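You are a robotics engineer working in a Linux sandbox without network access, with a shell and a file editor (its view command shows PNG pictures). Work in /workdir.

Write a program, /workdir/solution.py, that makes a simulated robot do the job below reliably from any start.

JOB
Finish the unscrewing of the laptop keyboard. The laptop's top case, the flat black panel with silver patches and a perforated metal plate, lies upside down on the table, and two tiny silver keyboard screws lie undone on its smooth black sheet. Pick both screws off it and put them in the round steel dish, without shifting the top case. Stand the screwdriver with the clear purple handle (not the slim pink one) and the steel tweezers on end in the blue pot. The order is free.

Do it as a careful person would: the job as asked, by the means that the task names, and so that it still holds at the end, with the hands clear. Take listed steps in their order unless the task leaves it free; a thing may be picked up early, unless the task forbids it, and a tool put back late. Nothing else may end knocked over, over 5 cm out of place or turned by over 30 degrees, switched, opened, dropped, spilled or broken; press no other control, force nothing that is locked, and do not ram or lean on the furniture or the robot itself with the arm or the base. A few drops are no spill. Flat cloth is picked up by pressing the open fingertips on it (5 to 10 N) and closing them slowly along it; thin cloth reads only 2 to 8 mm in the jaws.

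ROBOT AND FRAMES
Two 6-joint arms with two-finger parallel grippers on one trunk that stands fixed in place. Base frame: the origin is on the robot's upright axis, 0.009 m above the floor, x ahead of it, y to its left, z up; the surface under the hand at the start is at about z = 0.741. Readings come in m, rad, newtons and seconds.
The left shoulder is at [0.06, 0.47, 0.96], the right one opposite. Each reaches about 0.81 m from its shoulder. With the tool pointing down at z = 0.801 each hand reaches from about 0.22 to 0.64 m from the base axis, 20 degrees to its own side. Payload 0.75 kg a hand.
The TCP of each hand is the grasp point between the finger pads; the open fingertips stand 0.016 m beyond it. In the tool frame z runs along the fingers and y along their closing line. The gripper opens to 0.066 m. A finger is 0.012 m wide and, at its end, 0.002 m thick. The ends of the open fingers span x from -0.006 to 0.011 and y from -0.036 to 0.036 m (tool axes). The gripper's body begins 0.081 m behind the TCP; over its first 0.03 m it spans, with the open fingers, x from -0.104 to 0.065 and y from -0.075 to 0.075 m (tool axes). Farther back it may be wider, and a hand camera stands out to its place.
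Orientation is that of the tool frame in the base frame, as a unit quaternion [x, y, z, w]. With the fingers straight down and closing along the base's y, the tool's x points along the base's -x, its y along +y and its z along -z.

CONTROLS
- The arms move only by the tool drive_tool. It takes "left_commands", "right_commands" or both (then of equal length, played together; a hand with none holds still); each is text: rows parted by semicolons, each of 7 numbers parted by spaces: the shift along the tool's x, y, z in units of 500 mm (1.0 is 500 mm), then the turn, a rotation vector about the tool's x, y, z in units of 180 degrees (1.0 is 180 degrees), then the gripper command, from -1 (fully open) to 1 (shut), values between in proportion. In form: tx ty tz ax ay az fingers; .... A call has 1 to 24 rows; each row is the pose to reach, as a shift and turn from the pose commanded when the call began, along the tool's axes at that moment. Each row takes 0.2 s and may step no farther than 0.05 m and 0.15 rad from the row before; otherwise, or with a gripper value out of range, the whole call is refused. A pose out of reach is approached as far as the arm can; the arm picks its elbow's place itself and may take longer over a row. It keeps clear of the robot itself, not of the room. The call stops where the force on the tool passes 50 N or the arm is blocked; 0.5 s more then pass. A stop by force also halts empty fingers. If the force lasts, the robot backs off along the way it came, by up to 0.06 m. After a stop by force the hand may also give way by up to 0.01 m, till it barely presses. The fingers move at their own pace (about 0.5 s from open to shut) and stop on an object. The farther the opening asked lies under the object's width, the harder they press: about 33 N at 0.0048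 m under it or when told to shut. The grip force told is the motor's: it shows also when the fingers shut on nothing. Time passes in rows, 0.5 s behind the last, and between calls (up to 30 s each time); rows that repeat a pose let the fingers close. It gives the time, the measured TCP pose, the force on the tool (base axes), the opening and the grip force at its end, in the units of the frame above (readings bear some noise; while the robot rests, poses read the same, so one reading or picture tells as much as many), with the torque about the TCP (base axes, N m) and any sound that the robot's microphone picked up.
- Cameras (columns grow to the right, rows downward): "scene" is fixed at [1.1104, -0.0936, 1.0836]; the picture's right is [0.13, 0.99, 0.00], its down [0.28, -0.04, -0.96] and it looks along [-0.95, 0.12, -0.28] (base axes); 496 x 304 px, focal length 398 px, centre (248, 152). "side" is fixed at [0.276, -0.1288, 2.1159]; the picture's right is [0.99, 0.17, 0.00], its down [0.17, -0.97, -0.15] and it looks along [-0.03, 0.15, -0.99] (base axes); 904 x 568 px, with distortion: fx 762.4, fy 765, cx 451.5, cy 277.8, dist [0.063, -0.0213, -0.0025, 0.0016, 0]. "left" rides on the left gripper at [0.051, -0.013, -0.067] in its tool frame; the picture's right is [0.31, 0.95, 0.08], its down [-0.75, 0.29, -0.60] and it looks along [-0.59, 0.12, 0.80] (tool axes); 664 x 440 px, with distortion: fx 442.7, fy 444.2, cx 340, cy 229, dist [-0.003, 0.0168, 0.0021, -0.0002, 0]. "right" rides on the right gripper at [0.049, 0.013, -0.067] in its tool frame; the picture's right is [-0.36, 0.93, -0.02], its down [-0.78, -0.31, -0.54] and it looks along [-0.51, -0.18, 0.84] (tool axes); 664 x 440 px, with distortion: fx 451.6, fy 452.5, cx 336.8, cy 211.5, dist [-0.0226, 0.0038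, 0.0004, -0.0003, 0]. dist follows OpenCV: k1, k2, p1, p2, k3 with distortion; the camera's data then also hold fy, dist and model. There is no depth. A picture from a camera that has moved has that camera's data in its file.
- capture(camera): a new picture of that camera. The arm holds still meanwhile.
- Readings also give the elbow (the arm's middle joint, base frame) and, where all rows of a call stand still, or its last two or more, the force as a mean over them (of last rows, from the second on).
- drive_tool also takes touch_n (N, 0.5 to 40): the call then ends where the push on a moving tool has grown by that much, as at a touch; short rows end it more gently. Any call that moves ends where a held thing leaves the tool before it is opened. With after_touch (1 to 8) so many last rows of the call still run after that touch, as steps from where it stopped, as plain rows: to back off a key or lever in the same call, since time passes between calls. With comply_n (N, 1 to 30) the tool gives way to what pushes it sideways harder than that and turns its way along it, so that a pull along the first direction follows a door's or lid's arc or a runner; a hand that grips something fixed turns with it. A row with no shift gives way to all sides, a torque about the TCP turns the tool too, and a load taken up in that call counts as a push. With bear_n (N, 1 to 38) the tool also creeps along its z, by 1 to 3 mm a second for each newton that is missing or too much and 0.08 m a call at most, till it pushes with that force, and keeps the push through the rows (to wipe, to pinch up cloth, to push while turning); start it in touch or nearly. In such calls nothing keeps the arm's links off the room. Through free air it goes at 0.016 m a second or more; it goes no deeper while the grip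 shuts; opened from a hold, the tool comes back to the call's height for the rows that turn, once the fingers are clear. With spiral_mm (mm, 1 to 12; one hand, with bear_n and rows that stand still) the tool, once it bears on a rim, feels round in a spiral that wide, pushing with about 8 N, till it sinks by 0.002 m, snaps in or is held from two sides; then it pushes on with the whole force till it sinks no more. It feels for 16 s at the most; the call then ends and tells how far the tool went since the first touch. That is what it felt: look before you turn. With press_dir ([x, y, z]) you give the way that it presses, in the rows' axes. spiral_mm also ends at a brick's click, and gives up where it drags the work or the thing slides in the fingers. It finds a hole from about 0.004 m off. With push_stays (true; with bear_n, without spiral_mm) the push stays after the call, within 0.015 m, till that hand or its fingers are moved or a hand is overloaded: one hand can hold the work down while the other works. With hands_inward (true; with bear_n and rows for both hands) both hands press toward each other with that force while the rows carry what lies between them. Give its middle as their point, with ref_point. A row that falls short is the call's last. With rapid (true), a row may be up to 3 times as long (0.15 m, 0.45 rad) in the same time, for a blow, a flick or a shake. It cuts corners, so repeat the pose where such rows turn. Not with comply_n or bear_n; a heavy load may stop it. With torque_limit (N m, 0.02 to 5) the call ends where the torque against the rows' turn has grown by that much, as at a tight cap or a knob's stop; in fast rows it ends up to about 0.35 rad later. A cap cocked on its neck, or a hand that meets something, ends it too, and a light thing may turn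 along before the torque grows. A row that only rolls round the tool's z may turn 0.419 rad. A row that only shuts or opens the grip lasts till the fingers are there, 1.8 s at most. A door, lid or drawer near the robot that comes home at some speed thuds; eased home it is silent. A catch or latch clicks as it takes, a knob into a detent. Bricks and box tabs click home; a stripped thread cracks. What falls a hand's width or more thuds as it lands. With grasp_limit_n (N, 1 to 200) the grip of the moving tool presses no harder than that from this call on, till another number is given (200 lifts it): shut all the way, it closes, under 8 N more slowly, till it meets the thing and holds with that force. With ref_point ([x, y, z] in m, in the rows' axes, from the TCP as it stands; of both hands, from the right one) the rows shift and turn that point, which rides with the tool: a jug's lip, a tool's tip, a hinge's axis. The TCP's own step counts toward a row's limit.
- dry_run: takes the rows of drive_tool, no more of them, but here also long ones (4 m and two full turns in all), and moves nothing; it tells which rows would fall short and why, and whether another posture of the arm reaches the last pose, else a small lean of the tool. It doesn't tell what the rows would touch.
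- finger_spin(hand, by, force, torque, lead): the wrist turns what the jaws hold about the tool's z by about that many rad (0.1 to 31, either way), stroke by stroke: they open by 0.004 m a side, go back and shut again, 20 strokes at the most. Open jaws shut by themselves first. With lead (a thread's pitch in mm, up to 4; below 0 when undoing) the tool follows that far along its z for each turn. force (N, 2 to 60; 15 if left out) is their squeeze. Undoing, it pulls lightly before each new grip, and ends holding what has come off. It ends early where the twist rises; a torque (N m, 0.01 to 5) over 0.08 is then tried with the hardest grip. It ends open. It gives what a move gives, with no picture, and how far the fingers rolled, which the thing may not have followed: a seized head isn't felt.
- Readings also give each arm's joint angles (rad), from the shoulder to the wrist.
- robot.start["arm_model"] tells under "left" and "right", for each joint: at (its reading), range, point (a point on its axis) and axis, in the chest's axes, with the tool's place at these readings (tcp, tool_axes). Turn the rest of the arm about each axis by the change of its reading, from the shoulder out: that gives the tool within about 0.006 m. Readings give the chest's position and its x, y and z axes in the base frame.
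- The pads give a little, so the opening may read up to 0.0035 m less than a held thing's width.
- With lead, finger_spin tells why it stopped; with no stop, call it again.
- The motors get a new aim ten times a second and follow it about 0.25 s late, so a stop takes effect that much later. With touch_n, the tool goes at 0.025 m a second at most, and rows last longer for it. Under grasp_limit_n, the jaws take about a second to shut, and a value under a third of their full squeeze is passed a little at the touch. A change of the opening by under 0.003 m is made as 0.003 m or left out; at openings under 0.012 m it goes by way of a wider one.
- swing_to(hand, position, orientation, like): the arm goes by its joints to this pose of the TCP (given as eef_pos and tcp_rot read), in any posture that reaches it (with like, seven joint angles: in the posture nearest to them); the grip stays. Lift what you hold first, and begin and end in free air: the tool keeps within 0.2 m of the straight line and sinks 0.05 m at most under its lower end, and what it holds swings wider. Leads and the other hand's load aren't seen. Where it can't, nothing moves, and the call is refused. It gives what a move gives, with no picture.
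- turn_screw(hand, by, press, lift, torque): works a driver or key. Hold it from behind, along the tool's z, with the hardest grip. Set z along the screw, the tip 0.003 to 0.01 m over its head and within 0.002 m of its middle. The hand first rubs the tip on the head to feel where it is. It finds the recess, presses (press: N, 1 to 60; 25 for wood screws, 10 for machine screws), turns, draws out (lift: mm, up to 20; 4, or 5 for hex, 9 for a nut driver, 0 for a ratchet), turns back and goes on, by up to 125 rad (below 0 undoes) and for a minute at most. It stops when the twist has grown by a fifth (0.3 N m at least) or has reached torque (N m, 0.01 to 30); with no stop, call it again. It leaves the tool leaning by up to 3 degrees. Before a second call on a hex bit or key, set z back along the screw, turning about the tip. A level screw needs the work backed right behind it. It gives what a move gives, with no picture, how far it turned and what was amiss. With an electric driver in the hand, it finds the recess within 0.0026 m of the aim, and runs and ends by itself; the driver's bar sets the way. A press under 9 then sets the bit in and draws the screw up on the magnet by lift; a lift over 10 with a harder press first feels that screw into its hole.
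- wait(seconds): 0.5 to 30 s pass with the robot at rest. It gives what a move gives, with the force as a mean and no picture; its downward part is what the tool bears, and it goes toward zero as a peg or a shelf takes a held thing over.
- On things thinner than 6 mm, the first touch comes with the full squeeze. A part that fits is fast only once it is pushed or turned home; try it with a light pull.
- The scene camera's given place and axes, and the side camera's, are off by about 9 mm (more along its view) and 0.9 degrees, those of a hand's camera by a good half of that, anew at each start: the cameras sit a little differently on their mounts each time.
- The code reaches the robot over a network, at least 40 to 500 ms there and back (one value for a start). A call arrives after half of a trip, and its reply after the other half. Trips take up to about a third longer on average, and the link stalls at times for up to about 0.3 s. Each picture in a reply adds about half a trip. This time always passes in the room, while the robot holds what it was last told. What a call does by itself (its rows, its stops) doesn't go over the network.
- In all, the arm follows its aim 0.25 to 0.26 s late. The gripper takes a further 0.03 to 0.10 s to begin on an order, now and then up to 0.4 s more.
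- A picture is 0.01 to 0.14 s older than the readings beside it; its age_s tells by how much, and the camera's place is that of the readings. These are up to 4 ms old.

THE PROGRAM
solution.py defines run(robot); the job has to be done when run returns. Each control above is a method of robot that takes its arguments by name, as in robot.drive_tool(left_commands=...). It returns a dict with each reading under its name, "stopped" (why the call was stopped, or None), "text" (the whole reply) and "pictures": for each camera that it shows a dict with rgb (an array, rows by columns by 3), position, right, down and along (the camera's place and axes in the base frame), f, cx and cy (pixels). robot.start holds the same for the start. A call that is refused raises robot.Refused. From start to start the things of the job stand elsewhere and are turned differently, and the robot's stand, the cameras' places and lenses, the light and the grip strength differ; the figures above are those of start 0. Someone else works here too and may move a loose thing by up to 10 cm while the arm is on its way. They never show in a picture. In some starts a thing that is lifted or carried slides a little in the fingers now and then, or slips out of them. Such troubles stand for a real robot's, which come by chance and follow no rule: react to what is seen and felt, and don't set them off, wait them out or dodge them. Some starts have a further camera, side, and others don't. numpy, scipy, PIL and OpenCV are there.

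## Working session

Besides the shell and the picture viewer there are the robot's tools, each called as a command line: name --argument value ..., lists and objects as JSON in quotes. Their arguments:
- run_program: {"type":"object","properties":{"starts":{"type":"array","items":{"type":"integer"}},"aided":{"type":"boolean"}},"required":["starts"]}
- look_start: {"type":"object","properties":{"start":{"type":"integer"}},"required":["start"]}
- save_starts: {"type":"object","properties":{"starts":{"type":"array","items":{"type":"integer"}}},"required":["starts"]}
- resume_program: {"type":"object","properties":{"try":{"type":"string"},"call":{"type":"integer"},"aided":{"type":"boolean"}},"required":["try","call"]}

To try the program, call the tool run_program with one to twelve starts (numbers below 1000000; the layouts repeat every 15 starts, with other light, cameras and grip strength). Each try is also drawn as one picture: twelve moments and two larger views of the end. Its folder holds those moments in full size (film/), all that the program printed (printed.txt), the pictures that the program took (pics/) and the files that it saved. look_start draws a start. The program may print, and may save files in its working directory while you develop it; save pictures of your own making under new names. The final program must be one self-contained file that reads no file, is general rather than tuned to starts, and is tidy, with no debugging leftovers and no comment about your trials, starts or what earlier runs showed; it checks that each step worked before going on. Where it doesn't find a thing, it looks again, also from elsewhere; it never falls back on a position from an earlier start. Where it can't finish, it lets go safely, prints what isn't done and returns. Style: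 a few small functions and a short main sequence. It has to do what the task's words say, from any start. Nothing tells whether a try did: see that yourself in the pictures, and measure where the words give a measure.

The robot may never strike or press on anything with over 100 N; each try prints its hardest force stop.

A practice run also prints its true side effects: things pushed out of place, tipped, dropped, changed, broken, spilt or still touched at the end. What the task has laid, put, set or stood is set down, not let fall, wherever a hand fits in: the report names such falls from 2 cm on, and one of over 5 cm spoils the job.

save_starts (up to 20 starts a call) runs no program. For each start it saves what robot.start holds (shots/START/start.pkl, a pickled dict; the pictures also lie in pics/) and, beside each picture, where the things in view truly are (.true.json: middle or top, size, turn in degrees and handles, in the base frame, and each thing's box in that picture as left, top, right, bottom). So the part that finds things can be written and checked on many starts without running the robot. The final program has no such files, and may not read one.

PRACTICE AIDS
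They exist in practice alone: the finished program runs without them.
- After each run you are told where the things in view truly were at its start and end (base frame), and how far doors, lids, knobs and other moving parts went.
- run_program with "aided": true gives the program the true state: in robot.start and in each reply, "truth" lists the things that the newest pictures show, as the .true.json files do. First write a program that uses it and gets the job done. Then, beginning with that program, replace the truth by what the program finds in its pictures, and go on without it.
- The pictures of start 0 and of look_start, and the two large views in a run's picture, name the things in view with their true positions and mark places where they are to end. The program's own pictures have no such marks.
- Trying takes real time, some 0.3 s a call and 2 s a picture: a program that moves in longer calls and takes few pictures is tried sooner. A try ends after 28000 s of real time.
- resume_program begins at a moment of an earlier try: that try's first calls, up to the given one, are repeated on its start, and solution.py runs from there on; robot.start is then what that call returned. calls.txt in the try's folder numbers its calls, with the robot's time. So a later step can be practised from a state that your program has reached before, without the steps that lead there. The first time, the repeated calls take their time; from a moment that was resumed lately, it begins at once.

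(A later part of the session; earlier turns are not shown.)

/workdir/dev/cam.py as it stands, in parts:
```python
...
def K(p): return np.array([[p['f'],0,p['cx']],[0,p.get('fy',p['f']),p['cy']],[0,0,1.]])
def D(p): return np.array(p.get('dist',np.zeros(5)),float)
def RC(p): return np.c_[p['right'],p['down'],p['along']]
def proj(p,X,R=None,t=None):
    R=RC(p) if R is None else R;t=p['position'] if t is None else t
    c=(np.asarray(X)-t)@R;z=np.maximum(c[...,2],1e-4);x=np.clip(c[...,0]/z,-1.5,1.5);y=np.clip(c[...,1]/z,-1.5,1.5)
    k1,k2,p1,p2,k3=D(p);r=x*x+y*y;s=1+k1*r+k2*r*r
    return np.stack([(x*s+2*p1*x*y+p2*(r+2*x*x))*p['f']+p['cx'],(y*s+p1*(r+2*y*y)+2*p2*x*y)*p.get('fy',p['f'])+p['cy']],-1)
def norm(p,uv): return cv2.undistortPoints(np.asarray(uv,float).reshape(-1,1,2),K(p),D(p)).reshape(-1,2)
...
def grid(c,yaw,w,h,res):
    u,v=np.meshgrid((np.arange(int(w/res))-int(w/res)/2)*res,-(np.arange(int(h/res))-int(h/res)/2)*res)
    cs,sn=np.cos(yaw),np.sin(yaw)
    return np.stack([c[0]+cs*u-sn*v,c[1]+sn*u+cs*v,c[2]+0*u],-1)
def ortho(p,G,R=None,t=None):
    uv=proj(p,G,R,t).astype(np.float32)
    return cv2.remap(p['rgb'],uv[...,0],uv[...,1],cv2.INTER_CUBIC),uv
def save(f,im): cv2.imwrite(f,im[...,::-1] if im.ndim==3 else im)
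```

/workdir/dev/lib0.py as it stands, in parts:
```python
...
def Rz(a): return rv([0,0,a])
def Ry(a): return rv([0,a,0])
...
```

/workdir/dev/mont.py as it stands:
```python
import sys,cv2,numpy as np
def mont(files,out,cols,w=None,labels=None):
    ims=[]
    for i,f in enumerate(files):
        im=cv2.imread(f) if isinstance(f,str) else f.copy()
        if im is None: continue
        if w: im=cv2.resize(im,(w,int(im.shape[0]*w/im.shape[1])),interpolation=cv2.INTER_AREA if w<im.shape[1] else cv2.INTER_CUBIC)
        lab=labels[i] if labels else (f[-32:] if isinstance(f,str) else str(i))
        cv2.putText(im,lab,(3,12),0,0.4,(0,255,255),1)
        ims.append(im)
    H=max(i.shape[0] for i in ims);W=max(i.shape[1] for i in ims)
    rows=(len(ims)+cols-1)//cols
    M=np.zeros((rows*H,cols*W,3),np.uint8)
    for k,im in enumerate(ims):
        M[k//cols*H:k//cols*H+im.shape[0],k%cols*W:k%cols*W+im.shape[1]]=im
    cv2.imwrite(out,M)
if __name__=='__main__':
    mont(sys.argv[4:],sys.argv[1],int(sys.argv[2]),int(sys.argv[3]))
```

View /workdir/v/a.png

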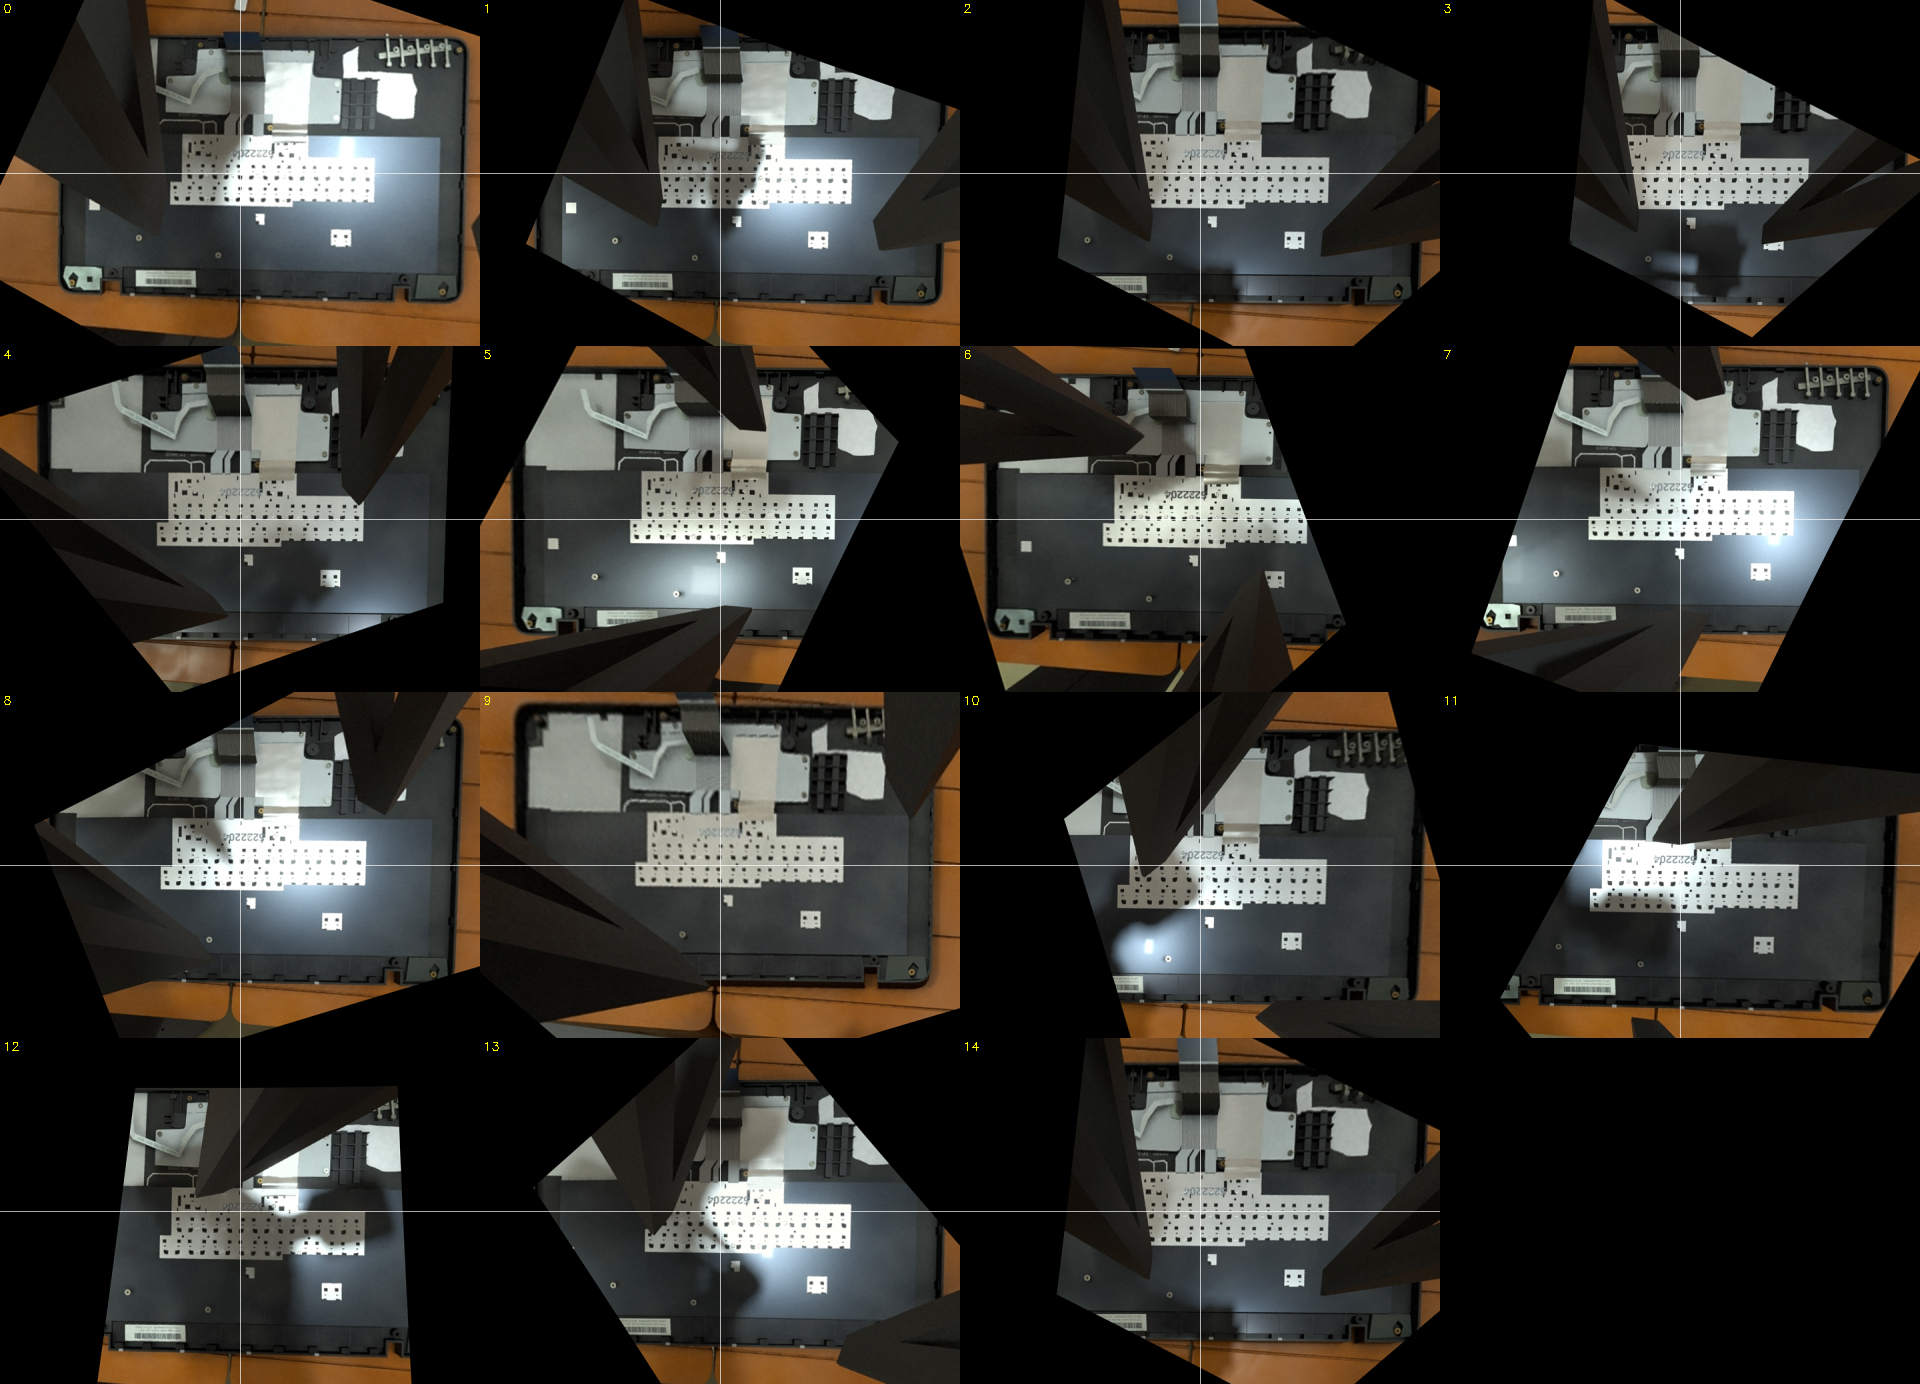

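```bash
cd /workdir; cat > dev/ba2.py <<'E'
import sys;sys.path.insert(0,'dev')
from cam import *
from scipy.optimize import least_squares
L=pickle.load(open(f'runs/004_start0/log.pkl','rb'))
c=np.array([0.343,-0.201,0.7465]);yaw=np.radians(-84)
caps=[l for l in L if l[0]=='cap'][:15];P=[l[4]['pictures']['right'] for l in caps]
G=grid(c,yaw,0.36,0.26,0.0004)
def hp(im):
    g=np.log(im.astype(np.float32).mean(2)+12);g=g-cv2.GaussianBlur(g,(0,0),10);return np.clip(g*110+128,0,255).astype(np.uint8)
Rs=[RC(p) for p in P];ts=[p['position'] for p in P]
sift=cv2.SIFT_create()
for it in range(2):
  F=[]
  for p,R,t in zip(P,Rs,ts):
    im,uv=ortho(p,G,R,t);k,d=sift.detectAndCompute(hp(im),None);xy=np.float32([a.pt for a in k])
    ok=(xy[:,1]>255)&(xy[:,1]<490)&(abs(xy[:,0]-450)<330)
    xy=xy[ok];d=d[ok]
    F.append((xy,cv2.remap(uv,xy[:,:1],xy[:,1:],cv2.INTER_LINEAR)[:,0],d))
  M=[]
  for i in range(15):
    for j in range(i):
        m=cv2.BFMatcher().knnMatch(F[i][2],F[j][2],k=2);m=np.array([(a.queryIdx,a.trainIdx) for a,b in m if a.distance<0.8*b.distance])
        if len(m)<10: continue
        H,inl=cv2.findHomography(F[i][0][m[:,0]],F[j][0][m[:,1]],cv2.RANSAC,1.2);m=m[inl[:,0]>0]
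        if len(m)>15: M.append((i,j,norm(P[i],F[i][1][m[:,0]]),norm(P[j],F[j][1][m[:,1]])))
  def pl(n,R,t,z=c[2]): d=np.c_[n,np.ones(len(n))]@R.T;return (t+d*((z-t[2])/d[:,2:]))[:,:2]
  def poses(x): x=x.reshape(-1,6);return [Rot.from_rotvec(a[:3]).as_matrix()@RC(p) for a,p in zip(x,P)],[p['position']+a[3:] for a,p in zip(x,P)]
  def res(x):
    Rs,ts=poses(x);o=[]
    for i,j,a,b in M:
        X=np.c_[pl(a,Rs[i],ts[i]),np.full(len(a),c[2])];q=(X-ts[j])@Rs[j];o.append((q[:,:2]/q[:,2:]-b).ravel()*450)
    return np.concatenate(o+[x*np.tile([1,1,1,20,20,20],15)])
  s=least_squares(res,np.zeros(90),loss='soft_l1',f_scale=0.5);Rs,ts=poses(s.x);print(len(M),np.median(abs(s.fun)))
G=grid(c,yaw,0.36,0.26,0.00025)
st=[]
for p,R,t in zip(P,Rs,ts):
    im,uv=ortho(p,G,R,t);im=im.astype(np.float32)
    m=np.ones((440,664),np.uint8);cv2.fillPoly(m,[np.int32([[165,225],[200,262],[170,445],[-5,445],[-5,335]]),np.int32([[458,115],[670,125],[670,445],[640,445],[468,175]])],0)
    im[cv2.remap(m,uv[...,0],uv[...,1],cv2.INTER_NEAREST)==0]=np.nan;st.append(im)
med=np.nan_to_num(np.nanmedian(st,0)).astype(np.uint8);save('v/case_med.png',med)
pickle.dump((Rs,ts),open('dev/ba0.pkl','wb'))
E
time python3 dev/ba2.py 2>&1 | grep -v Warn
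```

```text
  med=np.nan_to_num(np.nanmedian(st,0)).astype(np.uint8);save('v/case_med.png',med)
105 0.10047259778375034
105 0.08612530890225595
real	0m41.470s
user	0m58.825s
sys	0m1.921s
```

View /workdir/v/case_med.png

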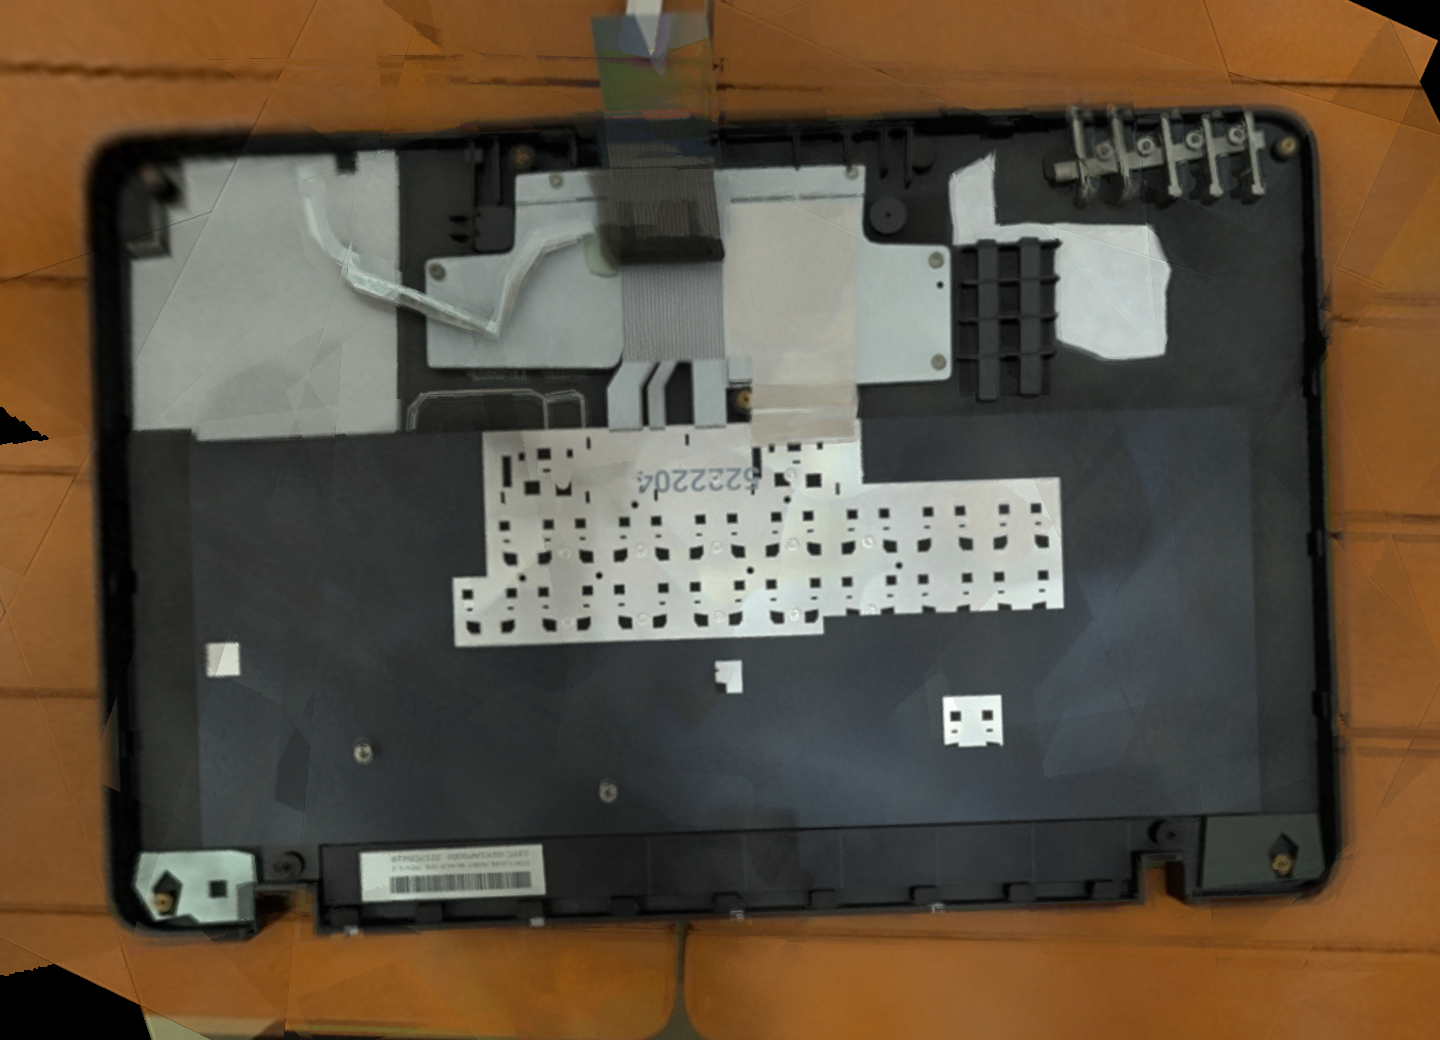

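```bash
cd /workdir; cat > dev/pnp.py <<'E'
import sys;sys.path.insert(0,'dev')
from cam import *
import os
if not os.path.exists('dev/case_tpl.png'):
    im=cv2.imread('v/case_med.png');M=cv2.getRotationMatrix2D((716,520),-1.5,0.99);M[:,2]+=[720-716,0]
    cv2.imwrite('dev/case_tpl.png',cv2.warpAffine(im,M,(1440,1040),flags=cv2.INTER_CUBIC))
tpl=cv2.resize(cv2.imread('dev/case_tpl.png'),(900,650),interpolation=cv2.INTER_AREA)
def hp(im):
    g=np.log(im.astype(np.float32).mean(2)+12);g=g-cv2.GaussianBlur(g,(0,0),10);return np.clip(g*110+128,0,255).astype(np.uint8)
sift=cv2.SIFT_create()
k,TD=sift.detectAndCompute(hp(tpl),None);TX=np.float32([a.pt for a in k]);ok=(TX[:,1]>265)&(TX[:,1]<480)&(abs(TX[:,0]-450)<340);TX=TX[ok];TD=TD[ok]
def truepose(p,c,yaw):
    G=grid(c,yaw,0.36,0.26,0.0004);R,t=RC(p),p['position']
    for it in range(2):
        im,uv=ortho(p,G,R,t);k,d=sift.detectAndCompute(hp(im),None);xy=np.float32([a.pt for a in k])
        if len(k)<10: return None
        m=np.array([(a.queryIdx,a.trainIdx) for a,b in cv2.BFMatcher().knnMatch(TD,d,k=2) if a.distance<0.85*b.distance])
        if len(m)<10: return None
        H,inl=cv2.findHomography(TX[m[:,0]],xy[m[:,1]],cv2.RANSAC,1.2);m=m[inl[:,0]>0]
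        if len(m)<15: return None
        a=TX[m[:,0]];b=xy[m[:,1]]
        X=cv2.remap(G.astype(np.float32),a[:,:1],a[:,1:],cv2.INTER_LINEAR)[:,0].astype(float);U=cv2.remap(uv,b[:,:1],b[:,1:],cv2.INTER_LINEAR)[:,0].astype(float)
        _,rv,tv=cv2.solvePnP(X,U,K(p),D(p),Rot.from_matrix(R.T).as_rotvec(),-R.T@t,True)
        R=Rot.from_rotvec(rv.ravel()).as_matrix().T;t=-R@tv.ravel()
    return R,t,len(m)
if __name__=='__main__':
  for run in sys.argv[1:]:
    L=pickle.load(open(f'runs/{run}/log.pkl','rb'))
    case=[t for t in L[0][4]['truth'] if t['name']=='laptop top case'][0];c=np.array(case['centre']);c[2]=case['foot_top_z'][0]+0.0055;yaw=np.radians(case['yaw'])
    out=[]
    for i,l in enumerate(L):
        if l[0]!='cap': last=l[4];continue
        p=l[4]['pictures']['right'];r=truepose(p,c,yaw)
        if r is None: continue
        R,t,n=r;E=R@RC(p).T;tcp=t+E@(l[2]-p['position'])
        out.append((np.array(last['right_joint angles']),l[2],l[3],RC(p),p['position'],R,t))
        if len(out)<16 and run.endswith('0'): print(out[-1][0].round(1),n,np.degrees(Rot.from_matrix(E).as_rotvec()).round(1),((tcp-l[2])*1000).round(1))
    pickle.dump(out,open(f'dev/{run}_pnp.pkl','wb'))
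E
python3 dev/pnp.py 004_start0 004_start1 004_start2
cat > dev/fit.py <<'E'
import sys;sys.path.insert(0,'dev')
from cam import *
from lib0 import Rz,Ry,rv
from scipy.optimize import least_squares
def fk(q):
    A=Rz(q[0])@Ry(q[1]);B=A@Ry(q[3]);C=B@Rz(q[4])@Ry(q[5])@Rz(q[6])
    return np.array([.06,-.47,.96])+A@[.0595,0,.3]+B[:,2]*.3+C[:,2]*.2,C
for run in sys.argv[1:]:
    O=pickle.load(open(f'dev/{run}_pnp.pkl','rb'))
    def res(x):
        o=[]
        for q,p,Rt,Rc,tc,R,t in O:
            p0,R0=fk(q);p1,R1=fk(q+np.insert(x[:6],2,0));E=R1@R0.T
            Rp=E@Rc@rv(x[6:9]);tp=p1+E@(tc+Rc@x[9:12]-p0)
            X=t+R[:,2]*(0.75-t[2])/R[2,2]
            o.append(np.r_[np.degrees(Rot.from_matrix(R@Rp.T).as_rotvec())*3,(X-(tp+Rp@R.T@(X-t)))*1000])
        return np.r_[np.ravel(o),x[:6]/0.05,x[6:9]/0.01,x[9:]/0.005]
    s=least_squares(res,np.zeros(12));print(run,np.degrees(s.x[:9]).round(2),s.x[9:]*1000)
    r=s.fun[:-12].reshape(-1,6);r[:,:3]/=3;r0=res(np.zeros(12))[:-12].reshape(-1,6);r0[:,:3]/=3
    print(' raw mean',r0[:15].mean(0).round(1),'sd',r0[:15].std(0).round(1));print(' fit sd',r[:15].std(0).round(2),' small moves sd',r[15:].std(0).round(2))
E
python3 dev/fit.py 004_start0 004_start1 004_start2
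```

```text
[0.6 0.4 0.  1.3 0.3 1.9 0.6] 123 [1.9 1.3 1.3] [-0.7  4.5 -2.3]
[0.6 0.4 0.  1.6 0.3 1.5 0.6] 101 [1.7 1.6 1.2] [ 0.1  5.5 -1.9]
[0.9 0.2 0.  2.1 0.  0.9 0.9] 228 [0.4 1.2 1.2] [ 1.1  4.4 -3.3]
[0.9 0.4 0.  2.1 0.  0.7 0.9] 129 [0.4 1.1 1.1] [ 0.8  4.4 -3.2]
[ 0.8  0.2  0.   2.2  0.   0.8 -0. ] 215 [0.3 1.1 1.1] [-4.4  3.6 -3.2]
[ 0.7  0.2  0.   2.1  0.   0.8 -0.9] 209 [0.3 1.  1.2] [-7.1 -0.9 -3.3]
[ 0.6  0.3  0.   1.9  0.   0.9 -1.8] 167 [0.3 0.9 1.3] [-5.7 -6.1 -3.5]
[ 0.9  0.4  0.   1.6 -0.3  1.5 -0.6] 187 [0.2 2.  1. ] [-7.4 -4.  -3.5]
[ 0.8  0.6  0.   1.4 -0.   1.8 -0. ] 170 [1.4 2.  1. ] [-6.1  1.4 -2.2]
[ 0.8 -0.5  0.   2.7 -0.   0.7  0. ] 102 [-0.1  0.8  1.2] [-3.6  5.  -4.3]
[0.9 0.3 0.  1.9 0.  0.9 1.7] 218 [0.4 1.1 1.2] [ 5.6  1.6 -3.3]
[0.9 0.4 0.  1.8 0.  1.  2.5] 188 [0.6 1.  1.3] [ 6.6 -3.3 -3.2]
[0.6 0.2 0.  2.  0.6 0.9 1.4] 156 [1.3 0.  1.2] [ 6.2  2.9 -2.6]
[0.6 0.3 0.  1.9 0.4 1.2 1. ] 134 [1.5 0.9 1.3] [ 3.4  5.1 -2.4]
[0.9 0.2 0.  2.1 0.  0.9 0.9] 232 [0.4 1.2 1.2] [ 1.   4.3 -3.4]
004_start0 [-0.5   0.01 -0.01  0.97  0.45 -2.15  0.36  0.09 -0.14] [ 6.0344 -2.1722  2.2466]
 raw mean [ 0.7  1.1  1.2 -2.8  3.9 -3.6] sd [0.6 0.5 0.1 5.9 4.9 0.8]
 fit sd [0.15 0.14 0.04 0.3  0.39 0.28]  small moves sd [0.05 0.08 0.02 0.11 0.12 0.12]
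004_start1 [ 0.14 -0.74  1.    1.02 -1.81  1.5  -0.11  0.08  0.25] [-3.3737  3.4729  7.106 ]
 raw mean [ 1.7 -0.5 -2.1  3.7  2.  -2.6] sd [0.5 0.4 0.2 4.2 5.8 3.1]
 fit sd [0.12 0.23 0.15 0.47 0.73 0.51]  small moves sd [0.03 0.08 0.01 0.21 0.13 0.17]
004_start2 [ -5.6  -87.67 -85.67  25.83  69.4   48.99  31.87 -44.72  -2.41] [ 8842.7303  6027.5114 -7604.8041]
 raw mean [       2.5       -1.8       -0.8   188466.4 -8663606.6 53947009.2] sd [3.9000e+00 4.8000e+00 1.0000e+00 7.0518e+05 3.2416e+07 2.0185e+08]
 fit sd [      29.4        30.28       33.93 66004961.12 41388466.19     5325.14]  small moves sd [  0.27   1.01   0.83 187.02 144.04 133.37]
```

```bash
cd /workdir; sed -i "s|    def res(x):|    O=[o for o in O if np.linalg.norm(o[4]-o[6])<0.04]\n    def res(x):|" dev/fit.py; python3 dev/fit.py 004_start2
cat > dev/lay.py <<'E'
import json,glob,pickle,os,numpy as np
def layout(k):
    T={}
    for s in range(k,200,15):
        for f in glob.glob(f'shots/{s}/pics/*.true.json'):
            for t in json.load(open(f))['things']: T[t['name']+(str(t['centre'][:2]) if t['name']=='keyboard screw' else '')]=t
    return T
if __name__=='__main__':
  for k in range(15):
    T=layout(k);o=f'{k}: '
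    for n,a in [('laptop top case','case'),('steel screw dish','dish'),('blue tool pot','pot'),('clear purple screwdriver','sd'),('steel tweezers','tw')]:
        if n not in T: continue
        c=np.array(T[n]['centre'][:2]);o+=f" {a} L{np.linalg.norm(c-[.06,.47]):.2f} R{np.linalg.norm(c-[.06,-.47]):.2f} |"
    c=T.get('laptop top case')
    for n,t in T.items():
        if n.startswith('keyboard screw') and c:
            d=np.array(t['centre'][:2])-c['centre'][:2];z=complex(*d)*np.exp(-1j*np.radians(c['yaw']));o+=f" screw({z.real*1000:.0f},{z.imag*1000:.0f},t{t['tilt']})"
    print(o)
E
python3 dev/lay.py
python3 - <<'E'
import sys;sys.path.insert(0,'dev')
from cam import *
from mont import mont
ims=[]
for s,c in [(11,'side'),(0,'side'),(11,'scene'),(2,'scene'),(0,'scene'),(3,'scene')]:
    p=pickle.load(open(f'shots/{s}/start.pkl','rb'))['pictures'][c];im=(255*(p['rgb'][...,::-1]/255.)**0.6).astype(np.uint8).copy()
    for z in (0.833,0.783):
        X=np.array([[.18,.6,z],[.18,-.6,z],[-.22,-.6,z],[-.22,.6,z],[.18,.6,z]]);X=np.concatenate([np.linspace(a,b,30) for a,b in zip(X,X[1:])])
        cv2.polylines(im,[np.int32(proj(p,X))],False,(0,255,0))
    ims.append(im)
mont(ims,'v/a.png',3,600)
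E
```

```text
004_start2 [ 0.16 -0.69  1.13  0.78 -1.82 -0.05  0.02  0.16  0.26] [-5.785   2.0727 -0.6584]
 raw mean [ 1.5 -0.5 -0.5 -0.3  1.1  1. ] sd [0.3 0.3 0.2 3.6 3.3 1.7]
 fit sd [0.12 0.19 0.1  0.51 0.57 0.57]  small moves sd [0.05 0.2  0.02 0.14 0.12 0.28]
0:  case L0.73 R0.39 | dish L0.44 R0.62 | pot L0.56 R0.71 | sd L0.29 R0.74 | tw L0.79 R0.55 |
1:  case L0.72 R0.40 | dish L0.44 R0.60 | pot L0.56 R0.68 | sd L0.39 R0.87 | tw L0.84 R0.64 | screw(-29,-69,t0)
2:  case L0.74 R0.37 | dish L0.53 R0.59 | pot L0.48 R0.73 | sd L0.37 R0.83 | tw L0.68 R0.64 |
3:  case L1.28 R0.34 | dish L1.37 R0.46 | pot L1.43 R0.57 | sd L1.22 R0.41 | tw L1.53 R0.60 | screw(-91,-55,t0)
4:  case L0.69 R0.40 | dish L0.45 R0.57 | pot L0.49 R0.80 | sd L0.33 R0.89 | tw L0.75 R0.58 | screw(-34,-67,t0)
5:  case L0.65 R0.46 | dish L0.39 R0.65 | pot L0.53 R0.73 | sd L0.25 R0.86 | tw L0.67 R0.67 | screw(-92,-64,t0) screw(-33,-74,t0)
6:  dish L1.14 R0.43 | pot L1.32 R0.54 | sd L1.24 R0.68 | tw L1.44 R0.56 |
7:  case L0.66 R0.44 | dish L0.37 R0.66 | pot L0.49 R0.76 | sd L0.30 R0.83 | tw L0.66 R0.69 | screw(-90,-63,t0) screw(-30,-68,t0) screw(-31,-67,t0)
8:  case L0.76 R0.32 | dish L0.50 R0.53 | pot L0.59 R0.63 | sd L0.49 R0.72 | tw L0.75 R0.52 |
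9:  case L0.73 R0.38 | dish L0.54 R0.58 | pot L0.53 R0.77 | sd L0.44 R0.71 | tw L0.79 R0.54 | screw(-88,-56,t0) screw(-32,-67,t0)
10:  dish L0.37 R1.18 | pot L0.50 R1.35 | sd L0.39 R1.31 |
11:  dish L1.08 R0.48 | pot L1.24 R0.74 | sd L1.00 R0.69 | tw L1.33 R0.65 |
12:  case L0.74 R0.37 | dish L0.50 R0.57 | pot L0.54 R0.70 | sd L0.47 R0.87 | tw L0.83 R0.55 |
13:  case L0.75 R0.45 | dish L0.56 R0.66 | pot L0.64 R0.85 | sd L0.48 R0.78 | tw L0.83 R0.62 | screw(-39,-114,t0) screw(24,-123,t0)
14:  case L0.71 R0.37 | dish L0.45 R0.57 | pot L0.51 R0.73 | sd L0.38 R0.70 | tw L0.69 R0.60 |
```

View /workdir/v/a.png

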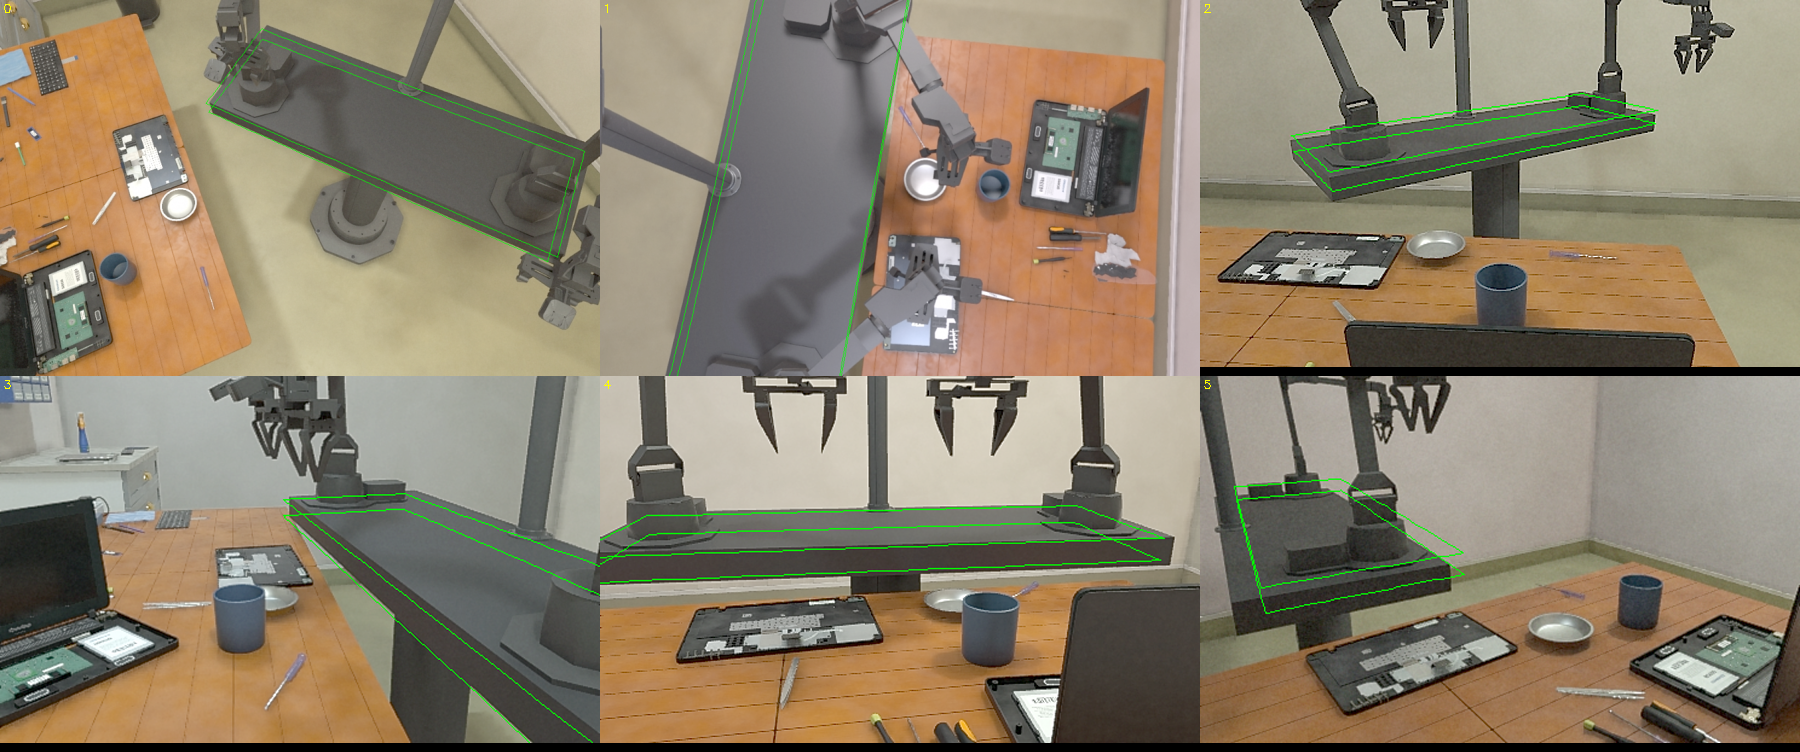

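```bash
cd /workdir; python3 - <<'E'
import json,glob,numpy as np
def T(s):
    o={}
    for f in glob.glob(f'shots/{s}/pics/*.true.json'):
        for t in json.load(open(f))['things']: o[t['name']]=t
    return o
for k in range(15):
    a=T(k)
    for s in range(k+15,40,15):
        b=T(s)
        for n in a:
            if n in b and 'size' in a[n] and n in('keyboard screw','laptop top case','steel screw dish','blue tool pot','clear purple screwdriver','steel tweezers') and (np.abs(np.subtract(a[n]['centre'],b[n]['centre'])).max()>0.0021 or a[n]['size']!=b[n]['size']): print(k,s,n,a[n]['centre'],b[n]['centre'],a[n]['yaw'],b[n]['yaw'])
E
python3 - <<'E'
import sys;sys.path.insert(0,'/workdir/dev')
from cam import *
from mont import mont
ims=[]
for s,h in [(3,'left'),(6,'left'),(10,'right'),(8,'right')]:
    d=pickle.load(open(f'/workdir/shots/{s}/start.pkl','rb'));p=d['pictures'][h];im=(255*(p['rgb'][...,::-1]/255.)**0.45).astype(np.uint8).copy()
    R=Rot.from_quat(d[h+'_tcp_rot']).as_matrix();t=np.array(d[h+'_eef_pos'])
    for y in(-.033,.033):
        X=np.array([[-.018,y,-.03],[-.006,y,.016],[.006,y,.016],[.018,y,-.03]])
        cv2.polylines(im,[np.int32(proj(p,X@R.T+t))],False,(0,255,0))
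    ims.append(im)
mont(ims,'/workdir/v/a.png',2,664)
E
```

```text
13 28 steel screw dish [0.39, 0.023, 0.762] [0.445, 0.067, 0.762] -79.0 -79.0
13 28 clear purple screwdriver [0.405, 0.16, 0.756] [0.461, 0.203, 0.756] 129.0 129.0
13 28 blue tool pot [0.564, 0.123, 0.793] [0.62, 0.166, 0.793] 119.0 119.0
13 28 steel tweezers [0.544, -0.201, 0.751] [0.599, -0.158, 0.751] 100.0 100.0
13 28 laptop top case [0.358, -0.239, 0.755] [0.413, -0.195, 0.755] -97.0 -97.0
```

View /workdir/v/a.png

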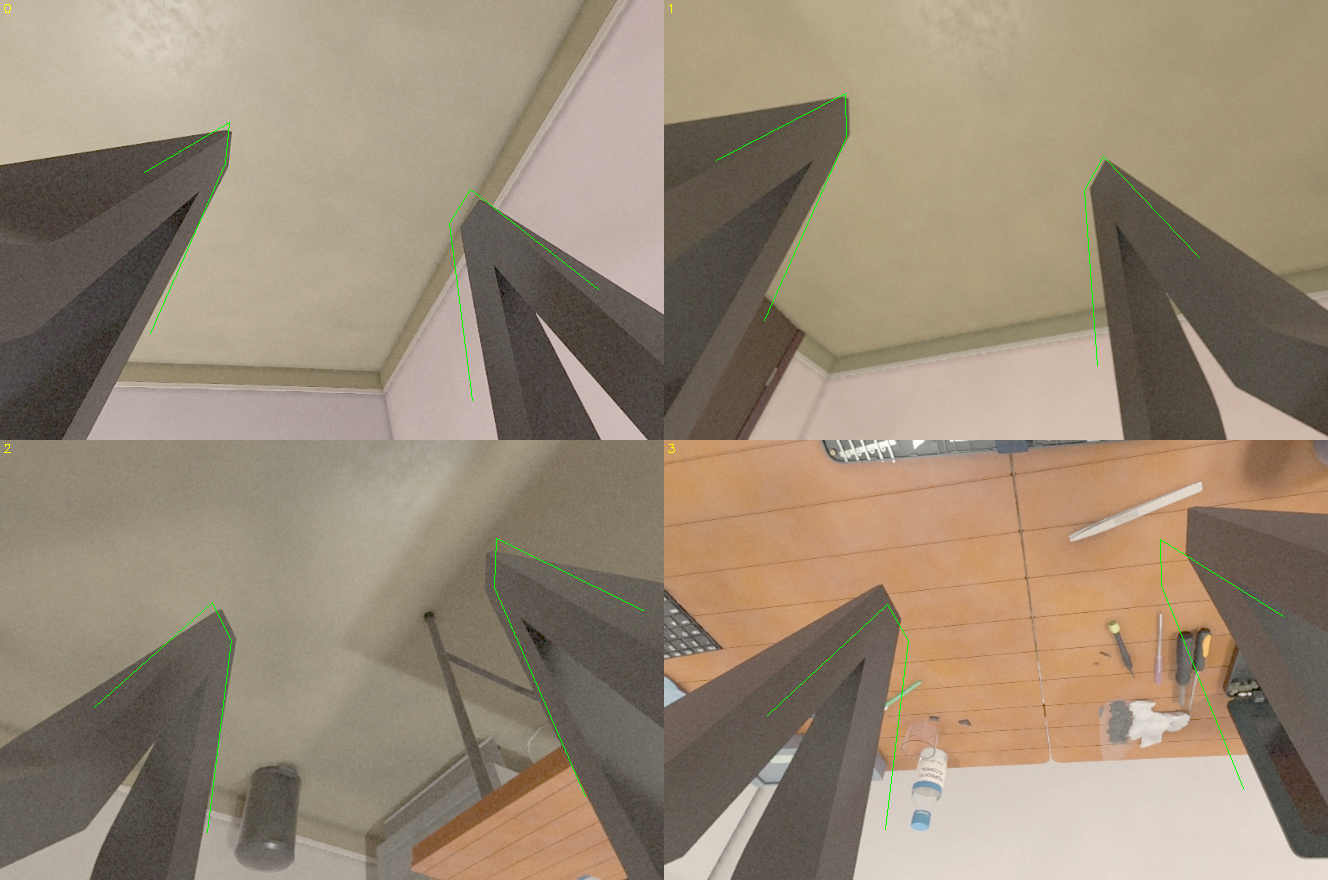

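```bash
cd /workdir; cat > dev/fing.py <<'E'
import sys;sys.path.insert(0,'/workdir/dev')
from cam import *
from mont import mont
from scipy.optimize import minimize,least_squares
from scipy.ndimage import map_coordinates
def outline(sh,w=0.066):
    x1,fa,fb,yb,th=sh;segs=[]
    for s in(1,-1):
        P=np.array([[x1+fa*.03,w/2,-.014],[x1,w/2,.016],[-.006,w/2,.016],[-.006,w/2+th,.016],[-.006-fb*.03,w/2+th+yb*.03,-.014]])*[1,s,1]
        P=P[::s]
        for (a,b),n in zip(zip(P,P[1:]),[12,6,0,12][::s]):
            for f in (np.arange(n)+.5)/max(n,1): segs.append([a+(b-a)*f,a+(b-a)*(f+.01)])
    return np.array(segs)
def pts(p,Rc,tc,O):
    uv=proj(p,O,Rc,tc);t=uv[:,1]-uv[:,0];t/=np.linalg.norm(t,axis=1)[:,None];return uv[:,0],np.c_[t[:,1],-t[:,0]]
def samp(g,uv): return map_coordinates(g,[uv[...,1],uv[...,0]],order=1,mode='nearest')
sh=np.array([.006,.3,.3,.25,.0015]);Dd=[]
for s in range(40):
  d=pickle.load(open(f'/workdir/shots/{s}/start.pkl','rb'))
  for h in('left','right'):
    p=d['pictures'][h];R=Rot.from_quat(d[h+'_tcp_rot']).as_matrix();Rc=R.T@RC(p);tc=R.T@(p['position']-d[h+'_eef_pos'])
    g=np.log(p['rgb'].max(2).clip(0,110)+10.);x=np.zeros(3);O=outline(sh)
    for sg in(16,8,4,2):
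        b=cv2.GaussianBlur(g,(0,0),sg)
        def f(x):
            uv,n=pts(p,Rc,tc+x/1000,O);return np.mean(samp(b,uv-n*sg)-samp(b,uv+n*sg))
        r=minimize(f,x,method='Nelder-Mead',options=dict(initial_simplex=x+np.r_[np.zeros((1,3)),np.eye(3)]*sg/4,xatol=0.05,fatol=1e-3));x=r.x
    Dd.append([p,Rc,tc,np.r_[x/1000,0,0,0],cv2.GaussianBlur(g,(0,0),1),r.fun,s,h])
print(np.sort([d[5] for d in Dd]).round(2))
Dd=[d for d in Dd if d[5]<-.35]
for it in range(4):
    E=[]
    for p,Rc,tc,x,g,*_ in Dd:
        uv,n=pts(p,Rot.from_rotvec(x[3:]).as_matrix()@Rc,tc+x[:3],outline(sh));o=np.arange(-10+2*it,10.1-2*it,.25);v=samp(np.exp(g),uv[:,None]+n[:,None]*o[:,None]);dv=v[:,4:]-v[:,:-4];E.append(uv+n*o[dv.argmax(1)+2][:,None])
    def res(X):
        O=outline(X[:5]);out=[]
        for d,e,x in zip(Dd,E,X[5:].reshape(-1,6)):
            uv,n=pts(d[0],Rot.from_rotvec(x[3:]).as_matrix()@d[1],d[2]+x[:3],O);r=((uv-e)*n).sum(1);out.append(np.r_[r/(1+r*r)**.35,x[:3]/.008,x[3:]/.01])
        return np.concatenate(out)
    N=len(Dd);S=np.zeros((N*66,5+6*N),bool);S[:,:5]=1
    for i in range(N): S[i*66:i*66+66,5+6*i:11+6*i]=1
    r=least_squares(res,np.r_[sh,np.ravel([d[3] for d in Dd])],jac_sparsity=S,x_scale='jac',max_nfev=25);sh=r.x[:5]
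    for d,x in zip(Dd,r.x[5:].reshape(-1,6)): d[3]=x
    print(sh,np.median(abs(r.fun)))
for h in('left','right'):
    X=np.array([d[3] for d in Dd if d[7]==h])*1000;print(h,len(X),X.mean(0).round(1),X.std(0).round(1),abs(X).max(0).round(1))
ims=[]
for p,Rc,tc,x,g,*_ in Dd[4:8]:
    im=(255*(p['rgb'][...,::-1]/255.)**0.45).astype(np.uint8).copy();uv,n=pts(p,Rot.from_rotvec(x[3:]).as_matrix()@Rc,tc+x[:3],outline(sh))
    for u in uv: cv2.circle(im,tuple(np.int32(u.round())),1,(0,255,0))
    ims.append(im)
mont(ims,'/workdir/v/a.png',2,500)
E
time python3 dev/fing.py
```

```text
[-0.35 -0.27 -0.25 -0.21 -0.21 -0.21 -0.2  -0.18 -0.17 -0.17 -0.16 -0.16 -0.15 -0.15 -0.15 -0.14 -0.14 -0.14 -0.13 -0.13 -0.13 -0.13 -0.12 -0.12 -0.12 -0.11 -0.11 -0.11
 -0.11 -0.1  -0.1  -0.1  -0.1  -0.1  -0.1  -0.09 -0.09 -0.08 -0.08 -0.08 -0.08 -0.08 -0.07 -0.07 -0.07 -0.07 -0.07 -0.07 -0.07 -0.07 -0.06 -0.06 -0.06 -0.06 -0.06 -0.06
 -0.06 -0.06 -0.06 -0.06 -0.05 -0.05 -0.05 -0.05 -0.05 -0.05 -0.05 -0.05 -0.04 -0.04 -0.04 -0.04 -0.04 -0.04 -0.04 -0.03 -0.03 -0.03 -0.02 -0.02]/workdir/dev/fing.py:15: RuntimeWarning: invalid value encountered in divide
  uv=proj(p,O,Rc,tc);t=uv[:,1]-uv[:,0];t/=np.linalg.norm(t,axis=1)[:,None];return uv[:,0],np.c_[t[:,1],-t[:,0]]
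Traceback (most recent call last):
  File "/workdir/dev/fing.py", line 42, in <module>
    r=least_squares(res,np.r_[sh,np.ravel([d[3] for d in Dd])],jac_sparsity=S,x_scale='jac',max_nfev=25);sh=r.x[:5]
  File "/workdir/dev/fing.py", line 39, in res
    return np.concatenate(out)
           ~~~~~~~~~~~~~~^^^^^
ValueError: need at least one array to concatenate

real	0m6.410s
user	0m6.022s
sys	0m0.447s
```

View /workdir/v/a.png

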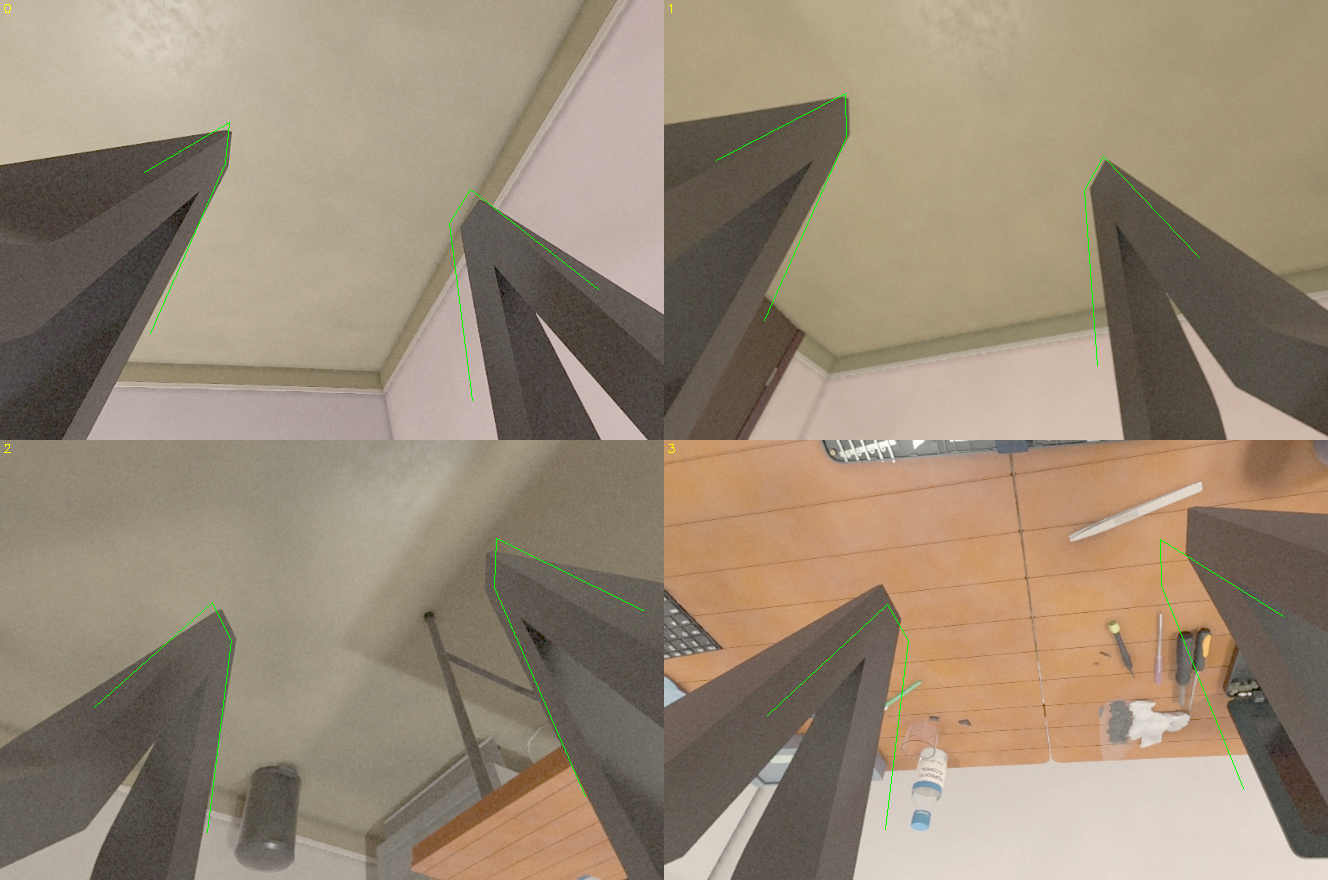

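```bash
cd /workdir; sed -i 's/np.c_\[t\[:,1\],-t\[:,0\]\]/np.c_[-t[:,1],t[:,0]]/' dev/fing.py; time python3 dev/fing.py 2>&1 | tail -12
```

```text
 -0.21 -0.21 -0.21 -0.21 -0.21 -0.2  -0.2  -0.2  -0.19 -0.19 -0.19 -0.19 -0.18 -0.18 -0.18 -0.18 -0.18 -0.17 -0.17 -0.17 -0.16 -0.16 -0.16 -0.15]
[ 0.0039  0.3378 -0.0477  0.0525 -0.0015] 0.4081402756911574
[ 0.0046  0.3395  0.4661  0.4269 -0.0009] 0.39403624152655536
[0.0091 0.3395 0.3411 0.3044 0.0027] 0.386931548509728
[0.0111 0.3372 0.294  0.2682 0.0041] 0.39473830009212296
Traceback (most recent call last):
  File "/workdir/dev/fing.py", line 46, in <module>
    X=np.array([d[3] for d in Dd if d[7]==h])*1000;print(h,len(X),X.mean(0).round(1),X.std(0).round(1),abs(X).max(0).round(1))
                                                                                                       ~~~~~~~~~~^^^
ValueError: zero-size array to reduction operation maximum which has no identity
real	0m6.212s
user	0m6.064s
sys	0m0.277s
```

```bash
cd /workdir; python3 - <<'E'
src=open('dev/fing.py').read().split("for s in range(40)")[0]
exec(src)
d=pickle.load(open(f'/workdir/shots/6/start.pkl','rb'));h='left'
p=d['pictures'][h];R=Rot.from_quat(d[h+'_tcp_rot']).as_matrix();Rc=R.T@RC(p);tc=R.T@(p['position']-d[h+'_eef_pos'])
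g=np.log(p['rgb'].max(2).clip(0,110)+10.);print(g.dtype)
uv,n=pts(p,Rc,tc,outline(sh));print(np.c_[uv,n,samp(g,uv+n*16)-samp(g,uv-n*16)][::5].round(1))
E
```

```text
float64
[[488.9 201.1   0.7  -0.7   1.1]
 [463.1 178.    0.7  -0.7   1.2]
 [443.9 160.8   0.7  -0.7   0.4]
 [428.1 177.   -0.9  -0.5   1.2]
 [432.  211.8  -1.    0.3   1.2]
 [445.9 256.   -1.    0.3   1.6]
 [ 94.8 232.6   0.8   0.6   0.4]
 [134.7 185.7   0.8   0.6   0. ]
 [167.9 146.6   0.8   0.6   1.1]
 [182.3 113.    1.   -0.    1. ]
 [172.4  97.8  -0.4  -0.9   1. ]
 [148.2 107.5  -0.4  -0.9   1.1]]
```

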